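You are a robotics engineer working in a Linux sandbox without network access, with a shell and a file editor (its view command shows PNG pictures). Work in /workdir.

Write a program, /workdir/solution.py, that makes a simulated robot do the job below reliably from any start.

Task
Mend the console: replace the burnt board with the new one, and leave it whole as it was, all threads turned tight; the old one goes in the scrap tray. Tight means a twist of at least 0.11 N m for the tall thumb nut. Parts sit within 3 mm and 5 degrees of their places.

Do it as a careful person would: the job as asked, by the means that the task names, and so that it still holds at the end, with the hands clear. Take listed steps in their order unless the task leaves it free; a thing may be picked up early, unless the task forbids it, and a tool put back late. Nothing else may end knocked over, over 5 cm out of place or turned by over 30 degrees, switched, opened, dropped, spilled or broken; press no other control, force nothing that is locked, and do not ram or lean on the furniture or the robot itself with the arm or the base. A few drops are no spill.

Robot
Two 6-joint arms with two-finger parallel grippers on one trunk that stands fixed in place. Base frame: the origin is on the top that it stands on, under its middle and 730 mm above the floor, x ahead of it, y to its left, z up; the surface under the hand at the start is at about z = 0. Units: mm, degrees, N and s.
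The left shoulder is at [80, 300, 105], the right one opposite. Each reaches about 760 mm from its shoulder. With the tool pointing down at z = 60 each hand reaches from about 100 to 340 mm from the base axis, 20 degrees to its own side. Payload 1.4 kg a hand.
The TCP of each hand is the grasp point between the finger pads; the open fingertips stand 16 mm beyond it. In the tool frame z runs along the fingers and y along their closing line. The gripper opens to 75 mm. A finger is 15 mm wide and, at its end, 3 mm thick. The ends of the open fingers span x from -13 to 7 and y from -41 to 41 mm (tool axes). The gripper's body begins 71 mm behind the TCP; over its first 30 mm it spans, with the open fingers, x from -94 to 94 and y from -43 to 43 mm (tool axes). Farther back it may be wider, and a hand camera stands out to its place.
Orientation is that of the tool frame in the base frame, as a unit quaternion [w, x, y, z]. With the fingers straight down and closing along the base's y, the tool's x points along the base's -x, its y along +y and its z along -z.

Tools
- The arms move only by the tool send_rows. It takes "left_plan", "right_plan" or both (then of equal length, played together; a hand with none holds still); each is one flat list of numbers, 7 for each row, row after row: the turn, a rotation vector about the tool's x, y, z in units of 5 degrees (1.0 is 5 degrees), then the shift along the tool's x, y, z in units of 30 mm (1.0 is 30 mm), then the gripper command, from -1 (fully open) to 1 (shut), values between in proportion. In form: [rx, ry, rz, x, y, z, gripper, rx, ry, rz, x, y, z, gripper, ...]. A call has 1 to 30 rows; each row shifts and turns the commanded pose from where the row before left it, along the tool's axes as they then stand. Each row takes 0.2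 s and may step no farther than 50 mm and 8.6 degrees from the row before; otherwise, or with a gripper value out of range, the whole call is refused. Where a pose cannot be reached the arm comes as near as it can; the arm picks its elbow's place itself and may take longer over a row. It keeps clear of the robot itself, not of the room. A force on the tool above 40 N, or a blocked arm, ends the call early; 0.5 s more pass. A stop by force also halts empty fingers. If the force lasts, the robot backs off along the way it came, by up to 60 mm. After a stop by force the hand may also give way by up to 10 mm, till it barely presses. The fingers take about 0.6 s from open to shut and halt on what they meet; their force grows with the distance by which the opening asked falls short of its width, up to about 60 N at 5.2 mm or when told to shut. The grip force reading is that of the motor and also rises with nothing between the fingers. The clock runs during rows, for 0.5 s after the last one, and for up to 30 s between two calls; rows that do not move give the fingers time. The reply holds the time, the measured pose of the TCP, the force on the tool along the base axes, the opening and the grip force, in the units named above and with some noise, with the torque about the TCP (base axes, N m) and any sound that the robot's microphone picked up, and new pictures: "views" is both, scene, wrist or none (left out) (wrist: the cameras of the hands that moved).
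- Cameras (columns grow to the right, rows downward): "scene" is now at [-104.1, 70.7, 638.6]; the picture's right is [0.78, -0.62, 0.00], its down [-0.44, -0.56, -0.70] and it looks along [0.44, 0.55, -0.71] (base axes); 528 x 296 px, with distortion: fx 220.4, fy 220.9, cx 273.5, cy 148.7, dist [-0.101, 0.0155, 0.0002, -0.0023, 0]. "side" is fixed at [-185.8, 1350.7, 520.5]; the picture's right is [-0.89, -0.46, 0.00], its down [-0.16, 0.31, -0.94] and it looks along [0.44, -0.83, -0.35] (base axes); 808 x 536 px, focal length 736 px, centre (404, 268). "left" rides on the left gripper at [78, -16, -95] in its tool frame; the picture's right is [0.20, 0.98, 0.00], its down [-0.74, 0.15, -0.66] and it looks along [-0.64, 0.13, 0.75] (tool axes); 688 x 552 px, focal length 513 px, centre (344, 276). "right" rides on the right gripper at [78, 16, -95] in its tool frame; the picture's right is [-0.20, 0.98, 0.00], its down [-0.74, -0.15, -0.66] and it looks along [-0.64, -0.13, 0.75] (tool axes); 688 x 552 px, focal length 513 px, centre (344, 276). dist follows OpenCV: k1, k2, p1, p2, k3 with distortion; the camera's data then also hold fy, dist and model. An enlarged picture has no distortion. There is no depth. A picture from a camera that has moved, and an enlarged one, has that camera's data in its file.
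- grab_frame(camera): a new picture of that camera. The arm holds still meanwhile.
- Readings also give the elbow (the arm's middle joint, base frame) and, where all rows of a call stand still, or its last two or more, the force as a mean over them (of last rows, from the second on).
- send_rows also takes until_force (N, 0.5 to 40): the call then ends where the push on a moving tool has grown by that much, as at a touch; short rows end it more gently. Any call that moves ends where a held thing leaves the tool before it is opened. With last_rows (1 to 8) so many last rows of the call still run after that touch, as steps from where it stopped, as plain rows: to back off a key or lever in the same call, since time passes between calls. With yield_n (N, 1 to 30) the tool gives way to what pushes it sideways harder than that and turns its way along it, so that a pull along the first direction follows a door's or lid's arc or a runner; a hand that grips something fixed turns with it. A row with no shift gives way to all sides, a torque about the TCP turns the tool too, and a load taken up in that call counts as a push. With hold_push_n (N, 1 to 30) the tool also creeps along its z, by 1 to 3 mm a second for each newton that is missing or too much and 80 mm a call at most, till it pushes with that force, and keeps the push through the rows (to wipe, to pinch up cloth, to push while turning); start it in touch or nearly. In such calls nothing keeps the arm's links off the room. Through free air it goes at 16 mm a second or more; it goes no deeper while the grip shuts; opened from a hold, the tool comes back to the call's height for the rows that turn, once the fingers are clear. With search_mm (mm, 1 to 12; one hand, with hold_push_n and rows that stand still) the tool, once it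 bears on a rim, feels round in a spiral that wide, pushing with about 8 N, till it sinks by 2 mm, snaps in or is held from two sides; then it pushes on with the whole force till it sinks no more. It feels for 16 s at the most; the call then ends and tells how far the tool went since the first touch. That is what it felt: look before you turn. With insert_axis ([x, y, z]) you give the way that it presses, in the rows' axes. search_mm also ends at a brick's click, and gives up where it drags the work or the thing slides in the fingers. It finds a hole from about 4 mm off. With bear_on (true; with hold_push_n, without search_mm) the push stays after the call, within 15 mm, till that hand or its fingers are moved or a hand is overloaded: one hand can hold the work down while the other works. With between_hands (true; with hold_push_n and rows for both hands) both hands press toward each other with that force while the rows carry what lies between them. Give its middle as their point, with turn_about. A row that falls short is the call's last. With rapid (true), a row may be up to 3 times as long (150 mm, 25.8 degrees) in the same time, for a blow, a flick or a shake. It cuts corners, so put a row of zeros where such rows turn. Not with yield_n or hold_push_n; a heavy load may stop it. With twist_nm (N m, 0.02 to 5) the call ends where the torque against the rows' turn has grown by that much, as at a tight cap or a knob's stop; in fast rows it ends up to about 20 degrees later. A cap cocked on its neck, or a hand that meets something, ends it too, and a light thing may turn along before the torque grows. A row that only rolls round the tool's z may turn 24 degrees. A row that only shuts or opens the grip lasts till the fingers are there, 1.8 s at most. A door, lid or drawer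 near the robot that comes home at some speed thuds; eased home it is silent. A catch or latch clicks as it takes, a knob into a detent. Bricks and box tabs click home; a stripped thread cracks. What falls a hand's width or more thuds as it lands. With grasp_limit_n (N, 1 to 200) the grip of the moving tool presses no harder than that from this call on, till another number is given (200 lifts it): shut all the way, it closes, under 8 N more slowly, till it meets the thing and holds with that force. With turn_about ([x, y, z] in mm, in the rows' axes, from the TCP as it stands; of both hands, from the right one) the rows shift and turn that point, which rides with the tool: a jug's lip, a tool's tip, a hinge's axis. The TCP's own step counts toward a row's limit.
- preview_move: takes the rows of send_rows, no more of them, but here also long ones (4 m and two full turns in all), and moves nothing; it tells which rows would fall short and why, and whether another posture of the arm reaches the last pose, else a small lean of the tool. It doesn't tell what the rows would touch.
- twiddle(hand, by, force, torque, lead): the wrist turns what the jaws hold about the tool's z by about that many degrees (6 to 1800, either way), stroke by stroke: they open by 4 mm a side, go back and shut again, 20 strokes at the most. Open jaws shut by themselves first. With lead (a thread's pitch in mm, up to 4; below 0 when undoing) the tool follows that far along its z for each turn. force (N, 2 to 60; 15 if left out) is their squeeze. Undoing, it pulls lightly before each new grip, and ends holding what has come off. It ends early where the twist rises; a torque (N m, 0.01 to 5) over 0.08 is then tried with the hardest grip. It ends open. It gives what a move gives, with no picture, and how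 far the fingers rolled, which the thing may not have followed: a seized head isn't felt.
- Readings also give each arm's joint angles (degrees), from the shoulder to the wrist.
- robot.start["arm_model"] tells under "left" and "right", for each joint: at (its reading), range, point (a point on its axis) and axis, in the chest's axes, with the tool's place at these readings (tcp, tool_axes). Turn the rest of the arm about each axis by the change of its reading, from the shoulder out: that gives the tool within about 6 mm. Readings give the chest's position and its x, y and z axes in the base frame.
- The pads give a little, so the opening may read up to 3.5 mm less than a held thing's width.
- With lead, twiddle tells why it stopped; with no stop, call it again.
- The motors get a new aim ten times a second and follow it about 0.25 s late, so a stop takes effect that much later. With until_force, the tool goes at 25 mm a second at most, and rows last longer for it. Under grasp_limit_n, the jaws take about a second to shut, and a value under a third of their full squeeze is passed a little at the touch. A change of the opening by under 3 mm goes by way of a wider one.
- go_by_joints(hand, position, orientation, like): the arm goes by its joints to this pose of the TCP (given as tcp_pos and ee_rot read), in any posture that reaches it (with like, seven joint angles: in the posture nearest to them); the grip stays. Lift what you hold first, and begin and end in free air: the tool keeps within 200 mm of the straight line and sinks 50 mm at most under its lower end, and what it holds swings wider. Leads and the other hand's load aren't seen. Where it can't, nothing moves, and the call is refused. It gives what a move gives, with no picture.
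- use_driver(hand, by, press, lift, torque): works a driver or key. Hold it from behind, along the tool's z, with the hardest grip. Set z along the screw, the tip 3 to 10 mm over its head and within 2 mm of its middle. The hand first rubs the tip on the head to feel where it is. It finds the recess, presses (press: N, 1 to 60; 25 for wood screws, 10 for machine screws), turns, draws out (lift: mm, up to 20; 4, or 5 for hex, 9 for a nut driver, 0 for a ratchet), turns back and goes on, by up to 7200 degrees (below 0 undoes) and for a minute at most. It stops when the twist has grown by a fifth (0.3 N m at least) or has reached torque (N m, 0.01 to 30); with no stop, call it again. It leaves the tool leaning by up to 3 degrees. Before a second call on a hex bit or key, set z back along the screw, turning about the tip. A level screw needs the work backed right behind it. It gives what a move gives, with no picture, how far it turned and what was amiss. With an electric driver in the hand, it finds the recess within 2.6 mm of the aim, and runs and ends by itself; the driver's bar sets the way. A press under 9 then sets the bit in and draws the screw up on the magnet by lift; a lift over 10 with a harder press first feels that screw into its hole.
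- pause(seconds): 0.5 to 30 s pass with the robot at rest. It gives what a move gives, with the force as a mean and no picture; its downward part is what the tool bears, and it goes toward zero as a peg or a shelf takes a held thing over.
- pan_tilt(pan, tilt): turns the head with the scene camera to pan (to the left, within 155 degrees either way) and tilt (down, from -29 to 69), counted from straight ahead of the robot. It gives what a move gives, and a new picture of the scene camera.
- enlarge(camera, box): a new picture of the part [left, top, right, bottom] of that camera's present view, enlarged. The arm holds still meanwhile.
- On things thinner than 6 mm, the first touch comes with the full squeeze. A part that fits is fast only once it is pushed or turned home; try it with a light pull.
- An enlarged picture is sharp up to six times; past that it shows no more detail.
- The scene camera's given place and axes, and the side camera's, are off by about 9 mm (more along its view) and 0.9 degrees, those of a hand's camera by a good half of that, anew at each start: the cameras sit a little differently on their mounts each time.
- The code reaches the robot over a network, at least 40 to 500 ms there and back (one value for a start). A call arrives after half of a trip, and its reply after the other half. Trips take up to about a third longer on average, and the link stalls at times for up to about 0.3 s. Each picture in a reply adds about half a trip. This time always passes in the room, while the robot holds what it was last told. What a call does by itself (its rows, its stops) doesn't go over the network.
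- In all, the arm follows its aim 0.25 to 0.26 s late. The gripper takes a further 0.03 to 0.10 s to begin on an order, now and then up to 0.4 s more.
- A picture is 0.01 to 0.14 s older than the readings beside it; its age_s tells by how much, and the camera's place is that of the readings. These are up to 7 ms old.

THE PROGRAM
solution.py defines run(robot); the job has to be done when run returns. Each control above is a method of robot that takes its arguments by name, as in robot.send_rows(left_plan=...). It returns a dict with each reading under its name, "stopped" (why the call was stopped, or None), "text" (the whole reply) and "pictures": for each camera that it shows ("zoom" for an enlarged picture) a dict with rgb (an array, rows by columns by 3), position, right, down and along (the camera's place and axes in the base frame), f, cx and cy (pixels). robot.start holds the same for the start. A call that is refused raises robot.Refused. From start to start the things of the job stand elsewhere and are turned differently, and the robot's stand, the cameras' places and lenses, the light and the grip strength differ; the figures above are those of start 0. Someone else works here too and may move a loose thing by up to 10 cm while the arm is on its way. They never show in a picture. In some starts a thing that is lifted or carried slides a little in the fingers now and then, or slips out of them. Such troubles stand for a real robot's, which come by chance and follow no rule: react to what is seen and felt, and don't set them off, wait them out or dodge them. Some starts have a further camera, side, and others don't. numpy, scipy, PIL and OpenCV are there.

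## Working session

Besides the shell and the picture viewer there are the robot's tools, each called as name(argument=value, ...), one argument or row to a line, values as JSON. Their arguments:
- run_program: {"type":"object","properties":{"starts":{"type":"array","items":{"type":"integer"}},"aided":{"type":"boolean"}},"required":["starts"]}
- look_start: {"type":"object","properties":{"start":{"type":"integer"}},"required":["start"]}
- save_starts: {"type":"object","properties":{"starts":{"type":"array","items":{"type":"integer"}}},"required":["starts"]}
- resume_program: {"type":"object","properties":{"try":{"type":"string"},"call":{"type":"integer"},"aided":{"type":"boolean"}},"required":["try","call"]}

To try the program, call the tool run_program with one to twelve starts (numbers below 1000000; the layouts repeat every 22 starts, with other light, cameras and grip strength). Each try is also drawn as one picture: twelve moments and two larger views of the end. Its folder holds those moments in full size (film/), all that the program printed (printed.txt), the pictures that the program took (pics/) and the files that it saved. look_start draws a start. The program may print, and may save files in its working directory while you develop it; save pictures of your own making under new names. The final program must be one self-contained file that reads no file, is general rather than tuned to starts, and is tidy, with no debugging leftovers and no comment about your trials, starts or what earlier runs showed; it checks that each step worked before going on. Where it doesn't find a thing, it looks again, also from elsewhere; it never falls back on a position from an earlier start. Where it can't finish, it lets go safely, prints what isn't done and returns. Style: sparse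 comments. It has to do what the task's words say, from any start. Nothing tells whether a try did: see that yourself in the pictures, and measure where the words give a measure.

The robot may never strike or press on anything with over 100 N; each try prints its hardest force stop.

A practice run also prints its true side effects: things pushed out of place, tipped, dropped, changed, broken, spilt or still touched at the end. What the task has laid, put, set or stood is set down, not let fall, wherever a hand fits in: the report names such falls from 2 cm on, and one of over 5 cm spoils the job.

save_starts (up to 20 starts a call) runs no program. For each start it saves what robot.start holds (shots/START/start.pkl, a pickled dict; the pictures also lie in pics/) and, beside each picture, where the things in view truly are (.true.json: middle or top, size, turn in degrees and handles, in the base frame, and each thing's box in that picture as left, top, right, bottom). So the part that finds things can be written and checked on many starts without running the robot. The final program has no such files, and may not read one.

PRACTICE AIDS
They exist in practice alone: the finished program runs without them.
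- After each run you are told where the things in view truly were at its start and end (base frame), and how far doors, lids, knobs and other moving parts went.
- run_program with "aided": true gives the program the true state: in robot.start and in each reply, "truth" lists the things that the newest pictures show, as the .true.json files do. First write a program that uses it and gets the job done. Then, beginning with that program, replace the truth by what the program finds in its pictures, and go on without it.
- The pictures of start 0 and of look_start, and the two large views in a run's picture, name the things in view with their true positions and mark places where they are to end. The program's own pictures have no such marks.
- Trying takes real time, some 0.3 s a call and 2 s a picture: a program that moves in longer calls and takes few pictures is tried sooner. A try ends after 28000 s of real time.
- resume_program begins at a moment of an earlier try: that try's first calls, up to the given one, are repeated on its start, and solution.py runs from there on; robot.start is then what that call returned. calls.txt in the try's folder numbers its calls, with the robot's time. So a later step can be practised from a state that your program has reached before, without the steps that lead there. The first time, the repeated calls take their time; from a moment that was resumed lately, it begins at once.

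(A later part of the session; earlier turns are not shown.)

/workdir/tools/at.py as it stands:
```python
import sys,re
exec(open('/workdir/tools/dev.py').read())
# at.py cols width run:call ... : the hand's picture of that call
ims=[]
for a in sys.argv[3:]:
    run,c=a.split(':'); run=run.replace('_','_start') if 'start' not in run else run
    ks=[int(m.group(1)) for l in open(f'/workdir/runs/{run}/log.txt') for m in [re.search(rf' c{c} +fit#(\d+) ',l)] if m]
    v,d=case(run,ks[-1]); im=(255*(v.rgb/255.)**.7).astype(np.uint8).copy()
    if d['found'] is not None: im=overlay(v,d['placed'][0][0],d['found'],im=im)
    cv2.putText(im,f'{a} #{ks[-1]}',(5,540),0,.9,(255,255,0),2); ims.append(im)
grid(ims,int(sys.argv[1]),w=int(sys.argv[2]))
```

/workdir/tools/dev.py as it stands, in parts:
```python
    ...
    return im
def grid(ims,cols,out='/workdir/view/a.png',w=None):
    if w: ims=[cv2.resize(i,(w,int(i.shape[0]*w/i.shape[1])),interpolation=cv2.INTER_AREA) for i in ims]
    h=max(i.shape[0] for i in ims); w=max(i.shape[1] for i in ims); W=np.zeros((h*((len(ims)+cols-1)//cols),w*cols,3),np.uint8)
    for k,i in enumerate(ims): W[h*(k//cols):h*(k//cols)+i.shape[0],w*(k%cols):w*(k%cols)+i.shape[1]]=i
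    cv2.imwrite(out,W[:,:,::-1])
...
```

```bash
cd /workdir && python3 - <<'E'
import cv2,numpy as np,glob
ims=[]
for f in sorted(glob.glob('runs/028_start166/film/*.png'))[2:]:
    im=cv2.imread(f); h,w=im.shape[:2]
    c=im[0:int(h*.5),int(w*.35):int(w*.8)]; c=(255*(c/255.)**.6).astype(np.uint8); c=cv2.resize(c,(500,int(500*c.shape[0]/c.shape[1])),interpolation=cv2.INTER_CUBIC)
    cv2.putText(c,f.split('/')[-1],(5,20),0,.6,(0,255,255),2); ims.append(c)
while len(ims)%4: ims.append(ims[0]*0)
cv2.imwrite('view/a.png',np.vstack([np.hstack(ims[i:i+4]) for i in range(0,len(ims),4)]))
E
grep -v "fit#" runs/028_start166/log.txt | awk '/STEP 1/{f=1} f' | sed -n '24,40p;52,66p;155,200p' | cut -c1-170
```

```text
  67.8 c37    touch -1.4382141474803944
  70.2 c39    grip (30.3,) 30.4 [ 463.7  285.2   73.2 -101.4   -0.6    0. ]
  71.9 c40     mv go 5 [ 464.2  284.8  109.9 -101.4   -1.1    0.1] err [ 0.5 -0.4  2.7 -0.  -0.5 -0. ] F [-0.4 -0.1 -1.5] M -0.01 gap 30.4
  71.9 c41   see cartridge [ 465.1  284.5    5.1 -101.6]  1.0 bend [-0.7 -0.8]
  71.9 c41 STEP 2 take the top shell off
  75.0 c42     mv go 8 [ 331.3  216.4  113.  -101.7   -0.5    0.6] err [ 0.2 -0.3  2.6 -0.6 -0.5 -0.2] F [ 1.9 -0.2  0.5] M 0.0 gap 74.9
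  75.0 c43   see top shell [ 307.3  221.2   29.5 -101.8]  0.5 bend [-0.5 -1.1]
  77.5 c44     mv go 4 [ 330.   216.    83.6 -101.4    0.2    0. ] err [-0.8 -0.3 -0.4  0.   0.2  0.3] F [ 0.4 -0.3  0.5] M 0.01 gap 56.9
  77.5 c45   see top shell [ 307.4  220.3   29.4 -101.5]  1.0 bend [-0.5 -1.1]
  80.0 c46     mv go 4 [ 330.7  215.9   68.2 -101.4    0.4   -0.3] err [-0.2  0.4  0.3  0.3  0.4  0.1] F [-0.3  0.   1.3] M 0.01 gap 51.9
  81.3 c47    grip (0, 200) 31.2 [ 330.9  215.7   68.  -101.4    0.4   -0.1]
  82.4 c48   ! send_rows {'heard': 'pop'}
  82.4 c48     mv go 2 [ 331.8  215.4   76.9 -101.4    0.2   -0.2] err [ 0.9 -0.3  0.9  0.1 -0.2 -0. ] F [ 0.5  0.8 -2.5] M -0.01 gap 31.2
  83.5 c49     mv go 2 [ 330.4  215.7   82.8 -101.4    0.6   -0.1] err [-0.5 -0.  -2.   0.   0.2  0. ] F [ 0.1  0.6 -2.3] M -0.01 gap 31.2
  83.5 c49  > put_aside left
  83.5 c49  spot for top shell [150.   45.    6.  -61.4]
  83.5 c49   PLACE top shell [150.   45.    6.  -61.4] tilt 0 lean 0
 100.2 c60 STEP 3 undo the thumb nut
 103.8 c61     mv go 12 [ 281.7  244.2   93.3 -115.6    0.    -0.6] err [-1.8  0.7  0.8  0.6  0.   0.6] F [ 2.2 -0.6  1.5] M 0.01 gap 50.3
 103.8 c62   see console [ 305.7  221.1    5.1 -100.8]  2.0 bend [-0.5 -1.3]
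 106.9 c63     mv go 4 [ 281.8  245.2   65.9 -116.1    0.2   -0.5] err [ 0.2  1.1 -0.3  0.5  0.2 -0.6] F [ 0.4 -0.9  0.9] M 0.04 gap 38.2
 106.9 c64   see console [ 305.3  220.6    5.  -101.4]  0.8 bend [-0.5 -1.5]
 109.8 c65     mv go 4 [ 281.4  243.4   50.8 -116.1    0.1    0.1] err [ 0.  -0.4  0.7 -0.1  0.1 -0. ] F [ 0.  -0.2  1.4] M -0.02 gap 38.2
 111.9 c66    grip (0, 30) 18.7 [ 282.5  242.6   49.  -116.    -0.3    0.3]
 118.2 c67     mv stroke 28 [278.  241.4  48.4  85.    0.9   0.3] err [-4.8 -1.8 -3.1 -0.5  0.9 -2.5] F [ 0.9 -2.4 -3. ] M -0.06 gap 18.7
 120.1 c68     mv push 3 [277.8 241.2  49.1  86.3   1.2   0.3] err [-0.2 -0.2 -6.3  0.   0.3  1.3] F [ -0.6  -2.4 -10.5] M 0.07 gap 18.7
 120.1 c68  > regrip 
 123.0 c70    grip (38,) 37.4 [278.7 240.4  48.4  86.3   1.1   0.5]
 124.1 c71     mv go 1 [280.3 240.8  57.7  86.3   0.5   0.4] err [ 1.6  0.4  1.3  0.1 -0.6 -0. ] F [ 0.1 -0.1 -1.2] M 0.03 gap 37.4
 127.4 c72     mv regrip 13 [ 278.9  244.7   59.  -114.8    0.2    0.1] err [-2.5  0.9  0.9 -0.1  0.2  1.5] F [ 2.2 -0.5 -0.1] M 0.01 gap 37.4
 127.4 c73   see console [ 305.9  219.4    5.1 -100.8]  1.5 bend [-0.5 -1.2]
 130.2 c74     mv go 3 [ 280.6  243.    50.1 -116.2    0.2    0.1] err [-1.2  0.7 -0.1 -0.1  0.2  0.3] F [0.7 0.8 1.4] M 0.05 gap 37.4
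 321.6 c161  spot for thumb nut [420. 180.   6.  86.]
 321.6 c161   PLACE thumb nut [420. 180.   6.  86.] tilt 0 lean 0
 324.9 c162     mv go 12 [419.3 178.   48.3  86.    0.2   0.1] err [-0.7 -1.7  1.1 -0.1  0.2  0. ] F [-0.2  1.1  1.8] M -0.01 gap 19.1
 324.9 c163   HELD off [  -3.1  152.2   -0.6    0.2   -0.3 -157.6] inhand [ 0.1 -0.   1.3  0.  -0.  -0. ]
 326.6 c164     mv go 2 [420.1 179.8  41.3  86.4  -0.   -0.2] err [ 0.1 -0.1  0.2  0.2 -0.   0.3] F [ 0.  -0.3  0.8] M 0.03 gap 19.1
 328.2 c165     mv touch 1 [421.4 179.4  37.8  85.9  -0.4   0.1] err [ 1.4 -0.5 -0.5 -0.2 -0.3 -0.2] F [0.  0.1 1.2] M 0.0 gap 19.1
 329.7 c166     mv touch 1 [422.4 179.4  37.4  86.   -0.6   0.1] err [ 2.4 -0.5  2.1 -0.1 -0.6 -0. ] F [-0.7 -0.4  2.8] M -0.01 gap 19.1
 331.2 c167     mv touch 1 [424.6 179.1  37.2  86.   -1.    0.2] err [ 4.6 -0.8  4.9 -0.2 -1.  -0. ] F [-0.6 -0.7  3.4] M 0.0 gap 19.1
 331.2 c167    touch 7.137505539711647
 333.8 c169    grip (36.1,) 35.9 [425.7 178.1  38.3  85.9  -1.3   0.3]
 335.5 c170     mv go 5 [426.  177.8  69.   85.8  -0.9   0.2] err [ 0.3 -0.3 -3.3  0.1  0.4 -0.1] F [ 0.1 -0.9 -2.1] M 0.0 gap 35.9
 335.5 c171   see thumb nut [425.  179.1  13.2  86. ]  None bend [-0.5 -1.2]
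 335.5 c171  > recover left thumb nut
 337.8 c172     mv go 4 [426.8 177.7  93.6  85.8  -1.    0.3] err [ 0.8 -0.1 -0.4 -0.1 -0.1 -0. ] F [-0.4  0.1 -2.3] M 0.02 gap 35.9
 339.1 c173    grip (60,) 60.1 [424.3 177.9  94.4  85.8  -0.4   0.1]
 339.1 c173  > hunt left thumb nut
 344.1 c174     mv go 20 [391.8 189.1 137.7 -18.1  -0.7   0.2] err [-0.4 -0.9  2.7 -0.1 -0.5  0.3] F [-3.1  1.4 -2.2] M 0.02 gap 74.9
 344.1 c175   see thumb nut [429.2 180.1  11.   -4.5] tilt 80 0.8 bend [-0.5 -1.2]
 344.1 c175   SCAN thumb nut True tilt 80 dir 2 [440.1 180.6  12.8]
 344.1 c175 STEP 4 put the burnt board in the scrap tray
 344.1 c175  > hunt left scrap tray
 349.2 c176     mv go 11 [250.8 381.7 139.4  22.4   0.2  -0.6] err [-1.1  1.8  4.4  0.5  0.2 -0.2] F [-0.9  0.3 -2. ] M 0.04 gap 74.9
 349.2 c177   see scrap tray [289.6 406.4   6.   91.7]  18.0 bend [-0.5 -1.2]
 353.6 c178     mv go 12 [282.4 278.9  79.3  78.4   1.1   0.3] err [-2.1 -0.2 -2.2 -0.4  1.1 -0.5] F [0.8 0.2 1.4] M -0.02 gap 49.9
 353.6 c179   see console [ 297.6  217.2    4.  -102.3]  8.5 bend [-0.3 -1.9]
 356.3 c180     mv go 4 [278.2 275.9  54.5  78.3  -0.2  -0. ] err [ 0.4 -0.8  0.   0.  -0.2  0.6] F [1.8 0.  1.1] M 0.01 gap 39.8
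 356.3 c181   see console [ 299.5  217.2    4.1 -101.9]  1.9 bend [-0.6 -2. ]
 359.1 c182     mv go 4 [279.6 275.9  38.7  78.1  -0.4  -0. ] err [ 0.3 -0.7  0.1  0.  -0.4  0. ] F [0.2 0.8 1.4] M 0.02 gap 39.8
 361.3 c183    grip (0, 40) 19.1 [280.3 276.   38.1  78.1  -0.5   0.1]
 362.6 c184     mv go 3 [279.2 276.1  45.3  78.1  -0.4  -0. ] err [-1.1  0.1 -0.8  0.1  0.1 -0. ] F [-0.7  0.3 -1.1] M 0.09 gap 19.1
 363.9 c185     mv go 3 [277.9 275.3  56.7  78.1  -0.8   0.1] err [-2.4 -0.7 -2.  -0.  -0.3 -0. ] F [ 0.3  0.4 -2.5] M 0.04 gap 19.1
 367.0 c186     mv go 12 [280.8 421.2  65.1  91.8   0.8  -0.1] err [-4.3 -0.5 -1.6 -0.   0.8  0. ] F [-2.  -1.5 -1.9] M 0.03 gap 19.1
 367.0 c187   HELD off [-144.   -25.2   27.    -0.9    0.1   13.6] inhand [ 0.9  0.   0.6  0.1  0.1 -0. ]
 367.0 c187   see scrap tray [279.6 406.4   6.   91.7]  10.0 bend [-0.6 -2. ]
 369.0 c188     mv go 2 [275.6 421.   47.9  91.9   0.2  -0. ] err [ 0.5 -0.4  0.3  0.1  0.3  0.2] F [1.9 1.8 0.7] M 0.02 gap 19.1
 369.0 c189   HELD off [-142.8  -30.     9.7   -0.2    0.1   13.8] inhand [ 0.9 -0.   0.4 -0.   0.1 -0. ]
 371.0 c190     mv go 2 [276.7 422.   40.6  91.8  -0.3  -0.1] err [ 1.6  0.6 -0.5  0.1 -0.3 -0. ] F [-0.6 -0.6  0.8] M 0.04 gap 19.1
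 372.6 c191     mv touch 1 [276.8 422.6  37.6  91.8  -0.3  -0.1] err [ 1.7  1.2  0.   0.1 -0.3 -0. ] F [ 0.4 -0.5  1.1] M 0.03 gap 19.1
 374.1 c192     mv touch 1 [275.4 421.7  35.5  91.8  -0.1   0.3] err [ 0.3  0.3  0.9 -0.2 -0.1 -0. ] F [ 0.6 -0.2  1. ] M 0.03 gap 19.1
 375.6 c193     mv touch 1 [276.2 421.1  31.8  91.9   0.2   0.3] err [ 1.1 -0.3  0.2 -0.2  0.2  0.2] F [0.1 0.1 0.8] M -0.02 gap 19.1
 377.1 c194     mv touch 1 [274.4 421.5  29.   91.6   0.1   0.3] err [-0.7  0.1  0.4 -0.2  0.1 -0.2] F [ 0.7 -0.7  2.4] M 0.02 gap 19.1
 378.6 c195     mv touch 1 [274.9 421.   28.9  91.6  -0.1   0.3] err [-0.2 -0.4  3.3 -0.2 -0.1 -0.2] F [-0.7  0.3  5.6] M -0.02 gap 19.1
 378.6 c195    touch -1.2029688380693813
 381.0 c197    grip (36.1,) 36.3 [274.7 421.2  29.4  91.6  -0.1   0.4]
 382.7 c198     mv go 5 [277.2 422.3  62.8  91.6  -0.3   0.2] err [ 2.5  1.1 -0.6  0.2 -0.2 -0. ] F [-0.2  0.1 -1. ] M 0.0 gap 36.3
 382.7 c199   see burnt board [280.2 405.9   8.8 -88.4]  0.8 bend [-1.3 -1.4]
```

View /workdir/view/a.png

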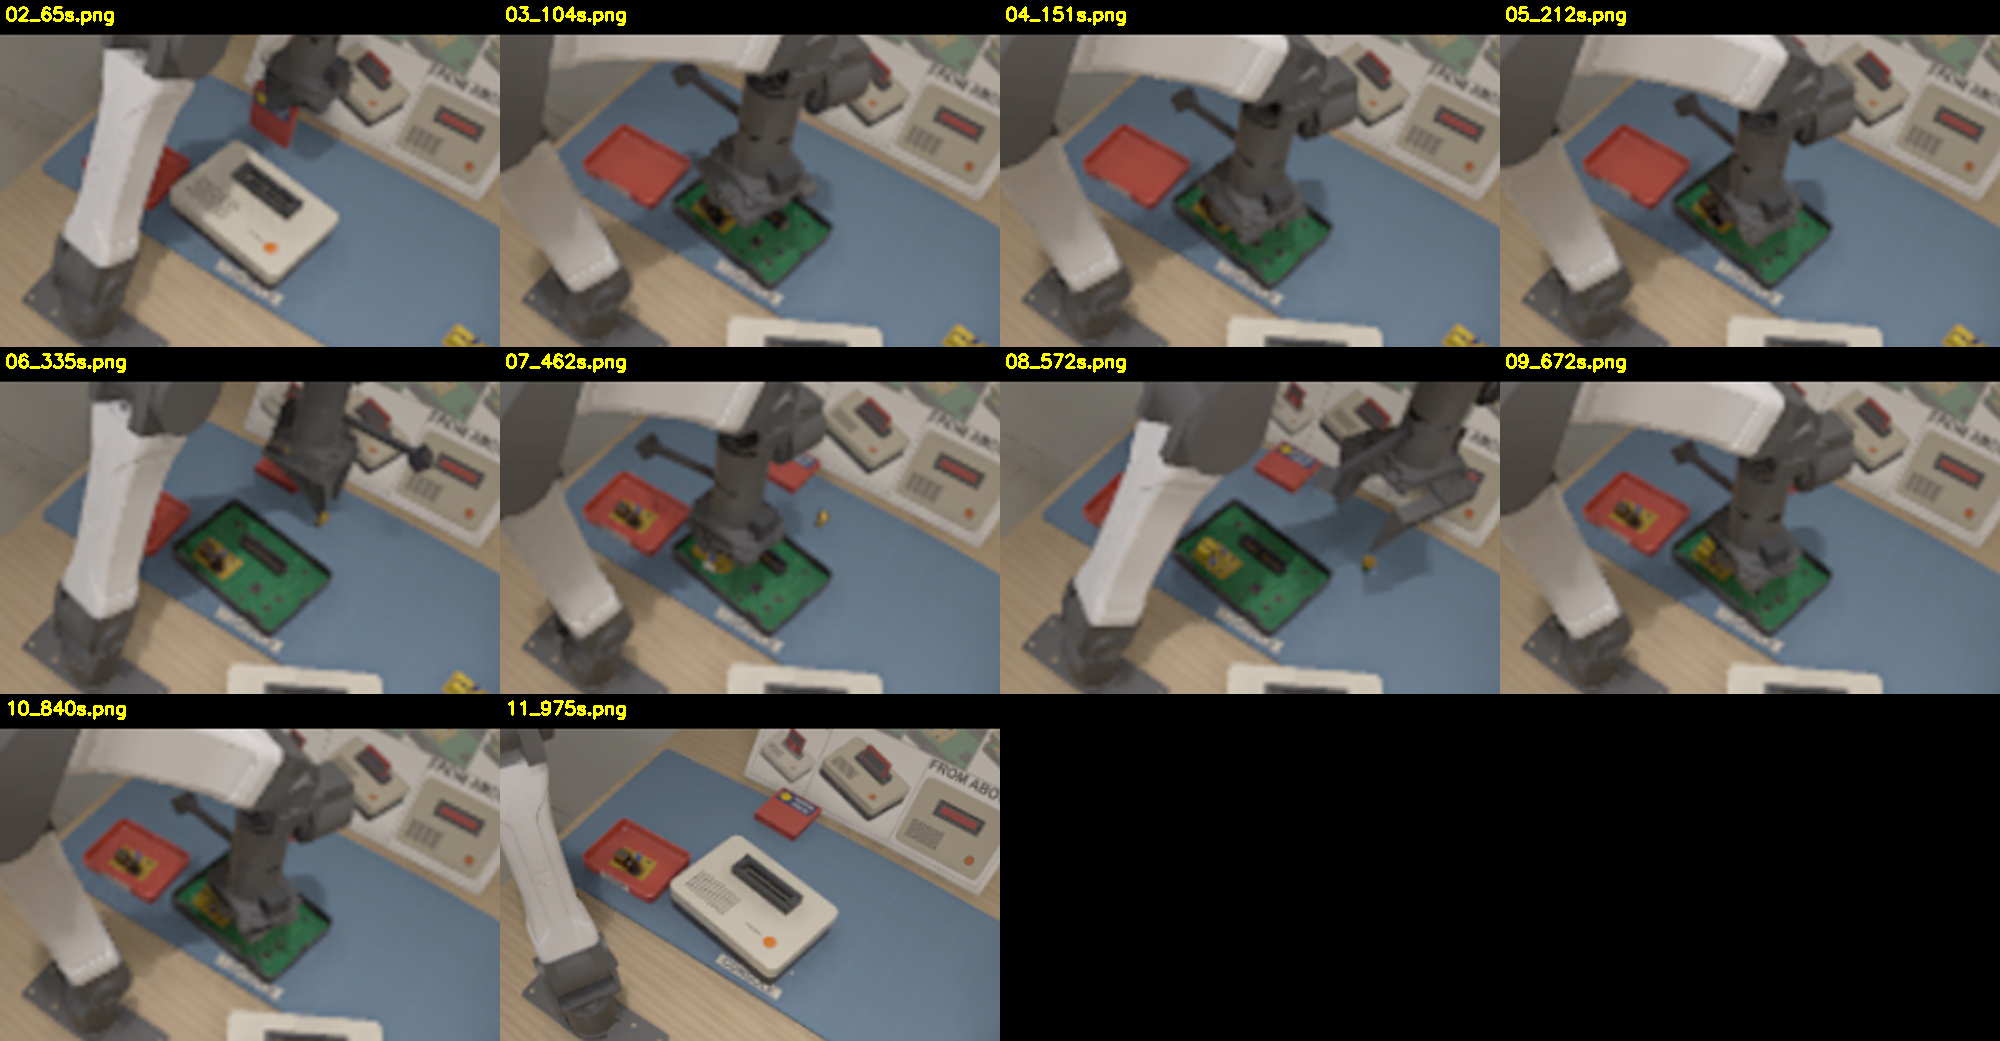

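```bash
cd /workdir && export OMP_NUM_THREADS=1; python3 tools/at.py 3 600 028_166:41 028_166:43 028_166:45 028_166:62 028_166:163 028_166:171; grep -v "fit#" runs/028_start166/log.txt | awk '/STEP 1/{f=1} f' | sed -n '14,20p;41,43p;49,51p;150,155p' | cut -c1-170; sed -n 38,46p runs/028_start166/calls.txt | cut -c1-250
```

```text
  56.3 c30  > put_aside left
  56.3 c30  spot for cartridge [ 465.   285.     6.  -101.4]
  56.3 c30   PLACE cartridge [ 465.   285.     6.  -101.4] tilt 0 lean 0
  59.5 c31     mv go 12 [ 467.   287.4  107.1 -101.4   -0.1   -0.4] err [ 2.   2.4 -0.6  0.4 -0.1 -0. ] F [-3.1  0.  -1.1] M 0.03 gap 13.3
  59.5 c32   HELD off [-96.8 118.8  21.1  -0.5   0.3   0.3] inhand [-0.  -0.3 -1.  -0.5  0.1  0.2]
  61.7 c33     mv go 5 [ 463.7  285.6   81.4 -101.9    0.4   -0.5] err [-1.   0.5 -3.6  0.5  0.9 -0.3] F [ 3.4 -0.8 -0.6] M -0.03 gap 13.3
  63.2 c34     mv touch 1 [ 466.1  286.4   78.4 -101.2   -0.7   -0.2] err [ 1.4  1.3  0.   0.2 -0.2  0.4] F [ 3.6 -0.3  0.3] M -0.04 gap 13.3
  88.1 c50     mv go 19 [170.6  61.1  70.2 -61.5   0.4  -0.8] err [-0.3  4.3 -0.1  0.7  0.3 -0. ] F [ 0.4  0.5 -0.7] M -0.07 gap 31.2
  88.1 c51   HELD off [ 198.  -120.9    1.8    0.     1.    39.9] inhand [-0.  -0.1 -0.4  0.3  0.  -0.1]
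  90.1 c52     mv go 4 [171.9  55.1  55.6 -60.9   0.1   0.4] err [ 0.9 -1.3 -0.3 -0.3 -0.2  0.4] F [ 0.6 -0.3 -0.2] M -0.03 gap 31.2
  98.5 c58    grip (48.2,) 48.4 [171.7  56.   47.6 -61.2   0.    0.3]
 100.2 c59     mv go 5 [173.   55.5  83.  -61.2  -0.1   0.7] err [ 1.3 -0.5  1.4 -0.3 -0.1 -0. ] F [ 0.6 -0.3 -1.8] M 0.01 gap 48.4
 100.2 c60   see top shell [151.8  43.7   6.5 -61.2] tilt 2 1.0 bend [-0.5 -1.1]
 311.1 c158    grip (0, 30) 19.1 [ 282.3  243.2   48.8 -116.5   -0.1    0. ]
 317.7 c159     mv stroke 28 [281.9 243.6  52.2  85.5  -0.   -0. ] err [-0.3  0.9  0.9 -0.1  0.  -2.1] F [ 1.5 -0.2  0.1] M -0.05 gap 19.1
 319.6 c160     mv push 3 [281.5 244.1  58.2  86.2   0.2  -0.1] err [-0.4  0.5 -1.   0.1  0.2  0.6] F [-0.2 -0.2 -1.6] M 0.04 gap 19.1
 321.6 c161     mv push 3 [280.7 243.4  66.9  86.    0.2  -0.1] err [-0.8 -0.7  1.7 -0.   0.  -0.2] F [-0.4  0.7 -2. ] M -0.02 gap 19.1
 321.6 c161  > put_aside left
 321.6 c161  spot for thumb nut [420. 180.   6.  86.]
38 68.9 s send_rows
39 70.2 s send_rows
40 71.9 s send_rows
41 72.1 s grab_frame
42 75.0 s send_rows
43 75.2 s grab_frame
44 77.5 s send_rows
45 77.7 s grab_frame
46 80.0 s send_rows
```

View /workdir/view/a.png

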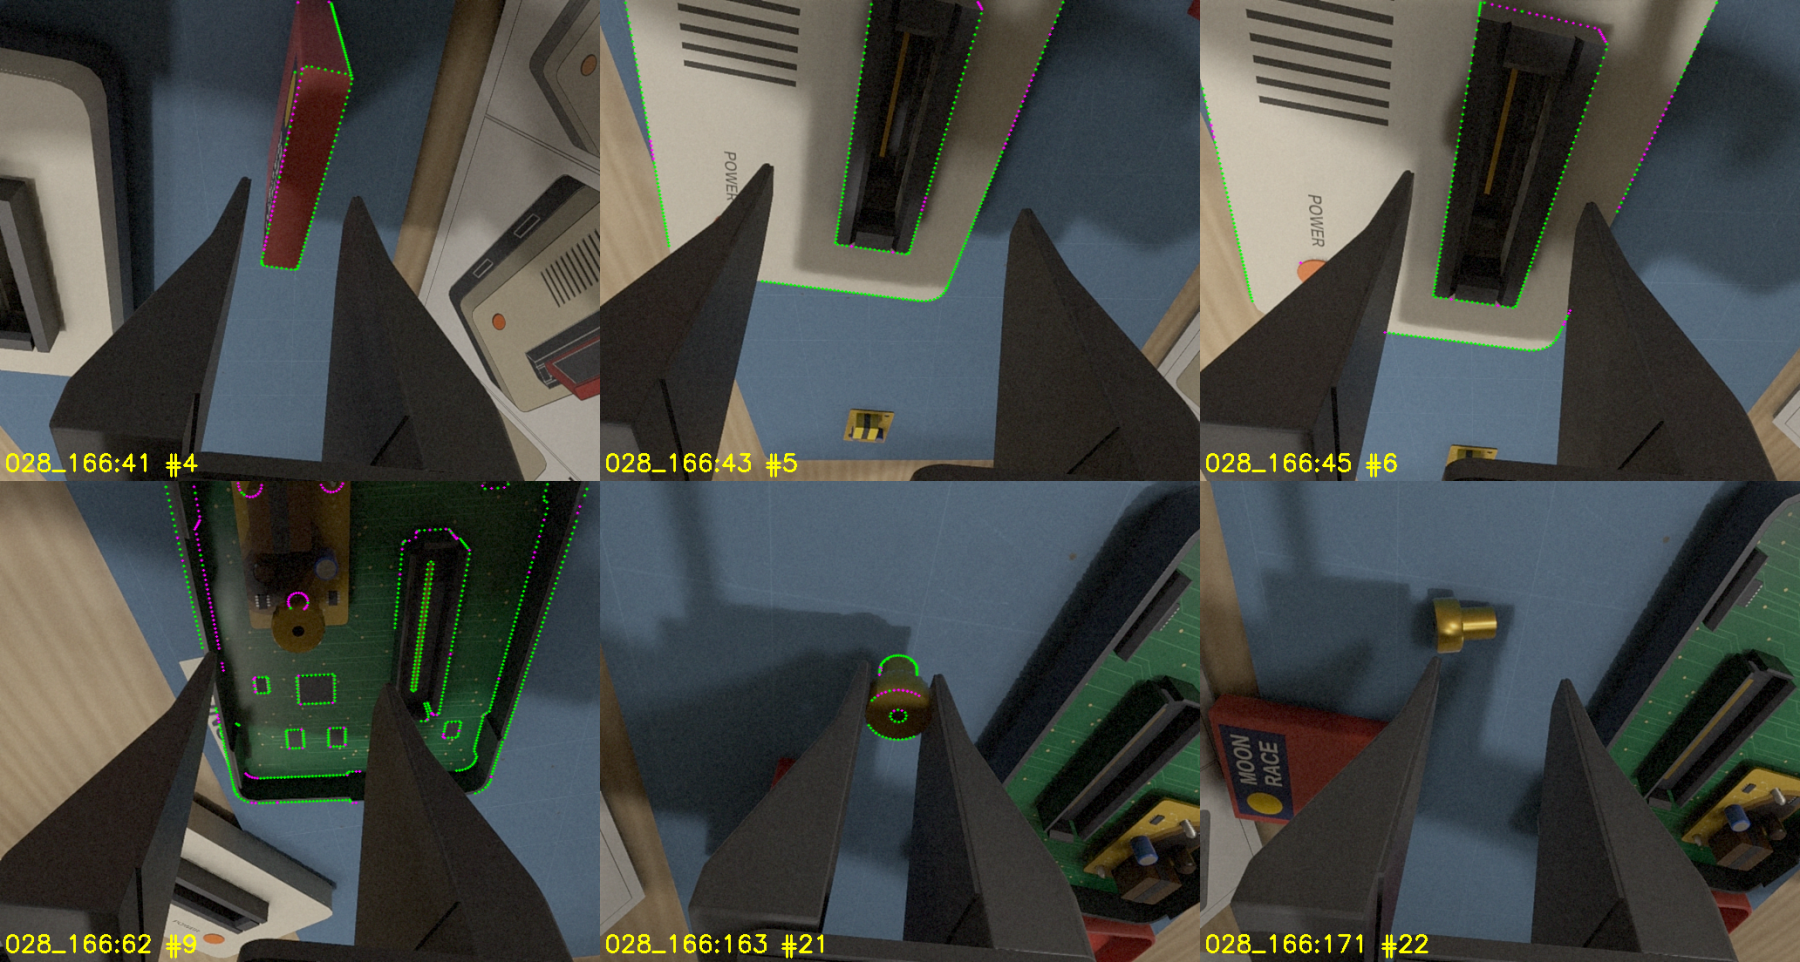

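```bash
cd /workdir && for d in runs/02[13578]_start*; do awk -v d=$(basename $d) '/STEP/{s=$0; sub(/.*STEP /,"",s); s=substr(s,1,1)} /INJECTED/{inj=1} /slipped/{ if(!inj){x=$0; sub(/.*TROUBLE /,"",x); print d, "step", s, substr(x,1,130)}; inj=0}' $d/log.txt 2>/dev/null; done; echo; for d in runs/02[35678]_start*; do awk -v d=$(basename $d) '/STEP/{s=$0; sub(/.*STEP /,"",s); s=substr(s,1,1)} /HELD/{x=$0; sub(/.*inhand \[/,"",x); sub(/\]/,"",x); split(x,a," "); if(a[3]<-4.5 && !(s in seen)){seen[s]=1; printf "%s:%s(%s) ", substr(d,10),s,a[3]}}' $d/log.txt 2>/dev/null; done
```

```text
023_start110 step 6 the thumb nut has slipped from the fingers ['fasten', 'insert', 'find', '<genexpr>', 'sighted', 'travel', 'go', 'play']
023_start112 step 3 the thumb nut has slipped from the fingers ['unscrew', 'put_aside', 'set_down', 'travel', 'go', 'play']
023_start117 step 6 the thumb nut has slipped from the fingers ['fasten', 'insert', 'find', '<genexpr>', 'sighted', 'travel', 'go', 'play']
025_start127 step 7 the top shell has slipped from the fingers ['close_shell', 'find', '<genexpr>', 'sighted', 'travel', 'go', 'play']
025_start131 step 7 the top shell has slipped from the fingers ['<module>', 'close_shell', 'travel', 'go', 'play']
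025_start133 step 6 the thumb nut has slipped from the fingers ['start_nut', 'insert', 'find', '<genexpr>', 'sighted', 'travel', 'go', 'play']
027_start156 step 3 the thumb nut has slipped from the fingers ['unscrew', 'set_aside', 'put_aside', 'set_down', 'travel', 'travel', 'go', 'play']
028_start159 step 7 the top shell has slipped from the fingers ['close_shell', 'find', '<genexpr>', 'sighted', 'travel', 'travel', 'go', 'play']

110:8(-7.8) 127:1(-5.1) 128:5(-7.8) 131:2(-11.4) 131:7(-8.5) 141:3(-8.) 142:1(-16.5) 147:6(-5.8) 167:8(-4.8) 
```

```bash
cd /workdir && export OMP_NUM_THREADS=1; grep -v "fit#" runs/028_start160/log.txt | grep -A22 "spot for thumb" | cut -c1-170 | head -24; echo; grep -v "fit#" runs/028_start169/log.txt | awk '/STEP 4/{f=1} /STEP 5/{f=0} f' | cut -c1-170 | tail -22; echo;  grep -B6 -A6 "None bend" runs/028_start163/log.txt | cut -c1-170
```

```text
 308.0 c165  spot for thumb nut [420.  195.    6.   81.8]
 308.0 c165   PLACE thumb nut [420.  195.    6.   81.8] tilt 0 lean 0
 311.4 c166     mv go 13 [421.9 195.   49.4  81.6  -0.4  -0.2] err [ 1.8 -0.4  1.5  0.1 -0.4 -0.2] F [ 0.8 -0.4  0.5] M -0.01 gap 17.8
 311.4 c167   HELD off [ -52.9  167.9   -3.2   -0.4    0.4 -157.6] inhand [-0.3 -0.  -0.1  0.  -0.  -0. ]
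 313.1 c168     mv go 2 [421.3 196.7  42.9  82.   -0.3  -0. ] err [ 1.2  1.4  0.5  0.  -0.3  0.2] F [ 0.3 -1.   0.6] M 0.01 gap 17.8
 314.4 c169     mv touch 1 [420.8 194.8  42.1  81.9  -0.4  -0. ] err [ 0.7 -0.5  2.2  0.  -0.3  0.1] F [-0.5  0.6  3.2] M -0.05 gap 17.8
 315.8 c170     mv touch 1 [421.2 195.7  41.7  82.2  -0.4  -0. ] err [ 1.1  0.4  4.8  0.  -0.3  0.4] F [-0.5 -0.4  4.6] M 0.05 gap 17.8
 315.8 c170    touch 10.287050648346025
 317.2 c171     mv go 4 [422.5 196.3  68.6  82.2  -0.2  -0. ] err [ 2.4  1.  -2.8  0.  -0.2  0.4] F [-0.1 -0.3 -2.4] M 0.03 gap 17.8
 317.2 c171  spot for thumb nut [420.  150.    6.   62.2]
 317.2 c171   PLACE thumb nut [420.  150.    6.   62.2] tilt 0 lean 0
 319.2 c172     mv go 6 [416.1 149.3  50.6  62.4   0.8  -0.2] err [-4.1 -1.   2.5  0.1  0.9  0.1] F [-0.1  0.4  0.1] M 0.02 gap 17.8
 319.2 c173   HELD off [ -10.4  185.7   -2.     0.3   -1.2 -176.9] inhand [-0.3 -0.  -0.1 -0.   0.1  0. ]
 320.6 c174     mv go 2 [420.9 150.6  42.1  61.9   0.2   0.1] err [ 0.7  0.3 -0.4 -0.   0.1 -0.3] F [-0.1 -0.9  0.9] M 0.02 gap 17.8
 322.0 c175     mv touch 1 [419.8 149.1  37.2  61.9  -0.1   0.1] err [-0.4 -1.2 -1.9 -0.  -0.1 -0.3] F [ 2.6 -0.4  0.2] M -0.03 gap 17.8
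 323.4 c176     mv touch 1 [420.  151.   34.1  62.3  -0.   -0.3] err [-0.2  0.7 -2.   0.3 -0.   0.1] F [ 1.1 -0.4  2.8] M -0.03 gap 17.8
 324.8 c177     mv touch 1 [419.9 150.7  34.1  62.2  -0.   -0. ] err [-0.3  0.4  1.   0.1 -0.1 -0. ] F [ 0.8 -0.   4.3] M 0.05 gap 17.8
 326.2 c178     mv touch 1 [419.9 150.6  34.   62.1   0.1   0. ] err [-0.3  0.3  3.9  0.   0.  -0.1] F [1.4 0.5 6.4] M 0.01 gap 17.8
 326.2 c178    touch 2.5331983413438657
 328.4 c180    grip (34.8,) 35.0 [419.7 150.3  34.7  62.1  -0.1   0.1]
 329.9 c181     mv go 5 [422.  150.   67.7  62.1  -0.4   0.1] err [ 2.3 -0.3 -1.  -0.1 -0.3  0. ] F [-0.5 -0.2 -1.5] M 0.02 gap 35.0
 329.9 c182   see thumb nut [419.7 150.3   8.6  62.1]  None bend [3.8 2.4]
 329.9 c182  > recover left thumb nut
 331.8 c183     mv go 4 [421.3 150.4  91.5  62.1  -0.2   0. ] err [-0.7  0.4 -1.2  0.1  0.2 -0. ] F [-0.9 -0.2 -1. ] M 0.01 gap 35.0

 342.3 c191     mv go 5 [398.3 346.3  40.7  96.1  -0.3  -0.3] err [ 1.3  1.2  0.8  0.3 -0.3  0.1] F [0.2 0.6 2. ] M 0.01 gap 39.3
 343.3 c192     mv settle 1 [394.9 344.4  39.7  95.7   0.5   0.2] err [-2.1 -0.7 -0.2 -0.2  0.4 -0.3] F [-0.9  0.1  0.4] M 0.02 gap 39.3
 344.3 c193     mv settle 1 [399.2 344.8  40.9  95.9  -0.4  -0. ] err [ 2.2 -0.3  1.   0.  -0.4 -0.1] F [-3.   0.  -1.3] M -0.04 gap 39.3
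 345.3 c194     mv settle 1 [395.9 345.3  39.3  96.3   0.4   0.1] err [-1.1  0.2 -0.6 -0.1  0.4  0.3] F [0.5 0.2 0.8] M -0.01 gap 39.3
 346.9 c195    grip (0, 40) 19.2 [395.9 345.4  39.1  96.4   0.3   0. ]
 347.9 c196     mv go 2 [396.3 345.8  44.1  96.5   0.5   0.1] err [ 0.4  0.4 -3.  -0.1  0.2  0.1] F [-0.9 -0.5 -1.9] M 0.0 gap 19.2
 349.1 c197     mv go 3 [395.5 344.   50.9  96.2   0.8   0.2] err [-0.4 -1.4 -4.2 -0.2  0.5 -0.2] F [ 0.2  0.4 -1.8] M -0.03 gap 19.2
 350.1 c198     mv go 2 [396.6 345.5  55.9  96.5   0.7   0.1] err [ 0.7  0.1 -3.8 -0.1  0.4  0.1] F [ 0.3  0.2 -2.2] M -0.04 gap 19.2
 352.9 c199     mv go 11 [269.  340.   66.1  76.6  -0.6  -0.3] err [ 1.1  0.8  0.2  0.3 -0.6 -0.1] F [2.3 0.  1.1] M 0.02 gap 19.2
 352.9 c200   HELD off [  -9.2 -132.6   27.1    1.1    0.4  -19.4] inhand [ 1.3  0.   1.  -0.4  0.2 -0. ]
 352.9 c200   see scrap tray [268.  322.4   6.  -97.3]  6.0 bend [ 2.2 -4.5]
 357.4 c201     mv go 2 [262.8 336.5  46.8  81.7   1.1   0.5] err [-3.1 -1.  -0.3 -0.5  0.6 -1. ] F [ 0.2 -0.8  0.2] M -0.04 gap 19.2
 357.4 c202   HELD off [  -6.3 -138.4    7.8   -0.6   -0.4  -14.3] inhand [ 1.4 -0.   0.8 -0.5  0.2 -0. ]
 361.3 c203     mv go 2 [266.7 337.   39.4  83.    0.4   0.1] err [ 0.8 -0.4 -1.3  0.  -0.1  0.3] F [ 0.1 -0.4  1. ] M -0.01 gap 19.2
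 362.7 c204     mv touch 1 [267.7 338.5  36.6  82.7   0.5   0. ] err [ 1.8  1.1  0.2  0.1  0.  -0. ] F [0.  0.2 0.9] M 0.03 gap 19.2
 364.1 c205     mv touch 1 [266.6 337.9  33.8  82.9   0.2   0. ] err [ 0.7  0.5  0.4  0.1 -0.3  0.1] F [1.9 0.3 0. ] M -0.07 gap 19.2
 365.6 c206     mv touch 1 [266.2 336.6  30.7  83.    0.3   0.2] err [ 0.3 -0.8  0.3 -0.1 -0.1  0.3] F [-0.1  0.6  1.1] M -0.01 gap 19.2
 366.9 c207     mv touch 1 [266.1 336.9  30.5  82.7   0.4   0.2] err [ 0.2 -0.5  3.1 -0.1 -0.1 -0. ] F [-0.2 -0.1  4.9] M 0.04 gap 19.2
 366.9 c207    touch 0.8075165132452327
 369.2 c209    grip (36.2,) 36.0 [266.  336.7  30.6  82.8   0.4   0.2]
 370.8 c210     mv go 5 [266.2 337.   64.6  82.9   0.    0.1] err [ 0.2  0.3  0.   0.1 -0.3  0.1] F [ 0.1  0.2 -0.6] M 0.02 gap 36.0
 370.8 c211   see burnt board [268.2 321.8  10.9 -97.1]  0.2 bend [ 2.  -4.4]

 444.0 c237   fit#73 new board 0.57 [ 0.1 -0.   8.7 -0.  -0.   0.2]
 444.0 c237   fit#74 new board 0.58 [-0.1 -0.1 -2.2 -0.1  0.1  0.2]
 444.0 c237   fit#75 new board 0.58 [-0.  -0.1 -0.  -0.1  0.   0.2]
 444.0 c237   fit#76 new board 0.57 [ 0.1 -0.   5.4 -0.  -0.   0.2]
 444.0 c237   HELD off [ 0.6 -0.2 10.8  0.  -0.2  0.3] inhand [ 0.4  0.1  2.5 -0.1 -0.3  0.2]
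 444.0 c237   fit#77 console NONE
 444.0 c237   see console [398.6 326.4   7.  -91.6]  None bend [-0.1  2.6]
 450.2 c238     mv go 4 [369.3 381.4  44.2 -92.   -0.1   0.4] err [ 1.1 -0.3  0.6 -0.1 -0.1 -0.2] F [ 0.2 -0.4  1. ] M 0.04 gap 19.0
 452.5 c239     mv go 5 [368.3 381.4  39.6 -91.8  -0.1   0.3] err [ 0.1 -0.3  4.6  0.1 -0.1  0. ] F [ 0.1 -1.   6.4] M -0.01 gap 19.0
 454.9 c241    grip (36.0,) 36.0 [363.9 381.7  40.8 -91.6   0.7   0.5]
 456.5 c242     mv go 5 [364.3 381.4  79.  -91.6  -0.1   0.3] err [ 0.4 -0.3  4.2  0.2 -0.9  0. ] F [ 0.   0.1 -0.9] M 0.01 gap 36.0
 456.5 c243   fit#78 console 0.60 [ 0.4  1.7  1.2  0.1  0.1 -0. ]
 456.5 c243   see console [400.3 326.    8.2 -91.6]  1.7 bend [-0.1  2.6]
```

```bash
cd /workdir && export OMP_NUM_THREADS=1; grep -v "fit#" runs/028_start159/log.txt | awk '/STEP 7/{f=1} /STEP 8/{f=0} f' | cut -c1-170 | head -64 | tail -46
```

```text
 821.9 c415  > recover left top shell
 823.5 c416     mv go 4 [218.  110.3 126.3  -7.2  -0.6   1.1] err [ 0.9  0.3  1.1 -0.3 -0.3  0.2] F [-0.5 -0.1 -2.1] M 0.01 gap 0.0
 825.0 c417    grip (60,) 59.7 [216.8 111.2 127.8  -7.2  -0.5   1. ]
 825.0 c417  > hunt left top shell
 827.8 c418     mv go 9 [199.1 155.7 137.7 -45.5  -0.3   0.4] err [-0.   0.6  2.7 -0.4 -0.3  0.6] F [-0.1  1.2 -1.4] M 0.03 gap 74.7
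 827.8 c419   SCAN top shell False tilt 0 dir 0 [219.9 133.5  22.9]
 844.2 c420     mv go 14 [194.7 115.5 135.7  26.1  -0.2   0.2] err [-0.3 -1.3  0.7 -0.2 -0.2 -0.3] F [-1.  -0.1 -2.2] M 0.01 gap 74.7
 844.2 c421   SCAN top shell False tilt 0 dir 0 [219.9 133.5  22.9]
 861.5 c422     mv go 27 [ 237.7  157.6  133.3 -118.4    0.1   -0.4] err [ 0.1 -0.1 -1.7  0.4  0.1  0.3] F [-0.9  1.6 -0.5] M 0.02 gap 74.7
 861.5 c423   see top shell [183.5  73.2   9.6 154. ] tilt 1 0.0 bend [-1.6  0.9]
 861.5 c423   SCAN top shell True tilt 1 dir 105 [183.4  73.6  26.5]
 863.5 c424     mv go 1 [ 335.  -301.3  152.8   -0.1    1.4    0.3] err [-5.  -1.3 -2.2 -0.3  1.7 -0.1] F [-0.1 -0.2  0.9] M -0.01 gap 36.2
 863.5 c424 STEP 7 put the top shell on
 871.5 c426     mv go 31 [349.2 231.2  82.2  53.7   0.3  -0.2] err [-2.2  0.8 -0.4  0.2  0.3 -0. ] F [ 0.7 -1.1  0.8] M 0.02 gap 74.7
 871.5 c427   see console [ 329.9  245.     4.3 -126.3]  2.2 bend [-1.4  0.3]
 874.9 c428     mv go 3 [351.3 230.9  71.9  53.9  -0.5  -0.1] err [ 2.   0.1  1.1  0.1 -0.5  0.2] F [-0.2 -0.8  1.8] M 0.05 gap 74.7
 874.9 c429   see console [ 331.8  244.4    4.2 -126.2]  2.0 bend [-1.5  0.8]
 880.3 c430     mv go 16 [172.3  52.9  88.5 -26.2   0.1   1.2] err [-0.5  0.3 -2.1  0.1  0.5 -0.2] F [1.  0.  1.7] M 0.02 gap 74.7
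 880.3 c431   see top shell [175.3  73.5   7.1 153.8] tilt 1 8.1 bend [-1.5  0.8]
 882.4 c432     mv go 4 [165.   53.1  63.7 -26.    0.2   1.1] err [ 0.2  0.5  1.7 -0.2 -0.   0.2] F [0.4 1.1 1.3] M 0.03 gap 51.7
 882.4 c433   see top shell [175.4  74.2   7.3 153.7] tilt 1 0.6 bend [-1.5  0.8]
 884.8 c434     mv go 5 [165.7  51.6  46.2 -26.2   0.    1. ] err [ 0.7 -1.5  0.1 -0.3 -0.3  0.1] F [1.  0.8 1.5] M -0.01 gap 51.7
 885.9 c435     mv settle 1 [164.8  54.9  45.6 -26.3   0.6   0.3] err [-0.2  1.8 -0.5  0.4  0.2 -0.1] F [-0.3 -0.3  0.4] M 0.04 gap 51.7
 887.1 c436     mv settle 1 [164.1  52.4  45.3 -26.2   0.5   0.8] err [-0.9 -0.7 -0.8 -0.1  0.1  0.1] F [ 1.9 -1.8  0.3] M -0.03 gap 51.7
 888.4 c437    grip (0, 200) 31.4 [164.1  51.8  45.4 -26.1   0.4   0.8]
 889.8 c438     mv go 3 [164.2  51.9  51.1 -26.2   0.5   0.5] err [ 0.1  0.1 -2.3  0.3  0.2 -0.1] F [ 0.5  0.9 -2.3] M -0.04 gap 31.4
 891.0 c439     mv go 2 [164.6  50.9  54.6 -26.2   0.5   0.5] err [ 0.5 -0.9 -2.8  0.3  0.2 -0.1] F [-0.1  1.6 -2.3] M -0.03 gap 31.4
 896.0 c440     mv go 21 [277.5 283.2 130.7  53.9  -0.2  -0.3] err [-0.7  0.2  0.9  0.3 -0.3  0.1] F [-1.5 -0.4 -2.4] M -0.04 gap 31.4
 896.0 c441   HELD off [ -0.7 -90.7  64.9   0.2   0.6  -0. ] inhand [ 1.1 -0.1  1.  -0.2  0.3 -0.1]
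 896.0 c441   see console [ 333.7  248.4    5.  -126.4]  4.4 bend [-1.7  1.1]
 899.0 c442     mv go 8 [346.6 228.3  87.2  53.9   0.9  -0.1] err [-4.  -1.1  1.5  0.2  0.6 -0. ] F [-0.9 -0.5 -1.2] M -0.03 gap 31.4
 899.0 c442  > feel_in 
 900.2 c443     mv go 1 [352.  229.5  82.7  54.1   0.2   0. ] err [ 1.4  0.1 -1.8  0.1 -0.1  0.2] F [ 0.1 -1.5 -0.1] M 0.01 gap 31.4
 900.2 c444   HELD off [-1.   1.1 16.9  0.1  0.2  0.1] inhand [ 1.1 -0.1  0.9 -0.2  0.3 -0.1]
 901.9 c445     mv go 2 [351.3 229.6  76.7  53.9   0.    0.1] err [ 0.7  0.2 -1.9  0.1 -0.3 -0.1] F [ 0.  -0.8 -0.5] M 0.02 gap 31.4
 901.9 c446   HELD off [-0.8  0.6 10.8  0.2  0.2 -0.1] inhand [ 1.1 -0.1  0.9 -0.2  0.3 -0.1]
 903.6 c447     mv go 1 [352.7 230.2  75.9  54.1  -0.1   0.2] err [ 2.1  0.8  1.3  0.  -0.5  0.1] F [-0.4 -0.3  0.1] M 0.02 gap 31.4
 903.6 c448   HELD off [-2.   1.4 10.   0.4  0.3  0.1] inhand [ 1.1 -0.1  0.9 -0.2  0.3 -0.1]
 905.3 c449     mv go 1 [350.3 228.8  72.7  53.7   0.5   0.1] err [-0.3 -0.6 -0.9  0.1  0.2 -0.2] F [ 0.6 -0.4  0.5] M -0.02 gap 31.4
 905.3 c450   HELD off [ 0.6 -0.   7.  -0.2 -0.1 -0.2] inhand [ 1.1 -0.1  0.9 -0.2  0.3 -0.1]
 907.8 c451     mv go 4 [351.3 229.6  67.9  54.1   0.2   0.3] err [ 0.7  0.2  1.3 -0.2 -0.1  0.1] F [ 0.2 -0.1  0.3] M -0.02 gap 31.4
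 911.4 c452   ! send_rows {'heard': 'snap'}
 911.4 c452     mv go 11 [350.9 228.6  65.   54.   -0.4   0.4] err [ 0.3 -0.8 17.2 -0.2 -0.7  0. ] F [ 4.2  0.3 16.3] M -0.13 gap 31.4
 913.7 c454    grip (48.4,) 48.3 [351.3 229.   66.6  54.1  -0.5   0.4]
 915.5 c455     mv go 5 [351.2 229.5 100.2  54.1  -0.4   0.4] err [-0.1  0.5 -0.4  0.   0.2  0. ] F [-1.1  0.  -1.4] M 0.0 gap 48.3
 915.5 c456   MISFIT top shell [-1.5  2.1  1.   0.4  0.3  0.1]
```

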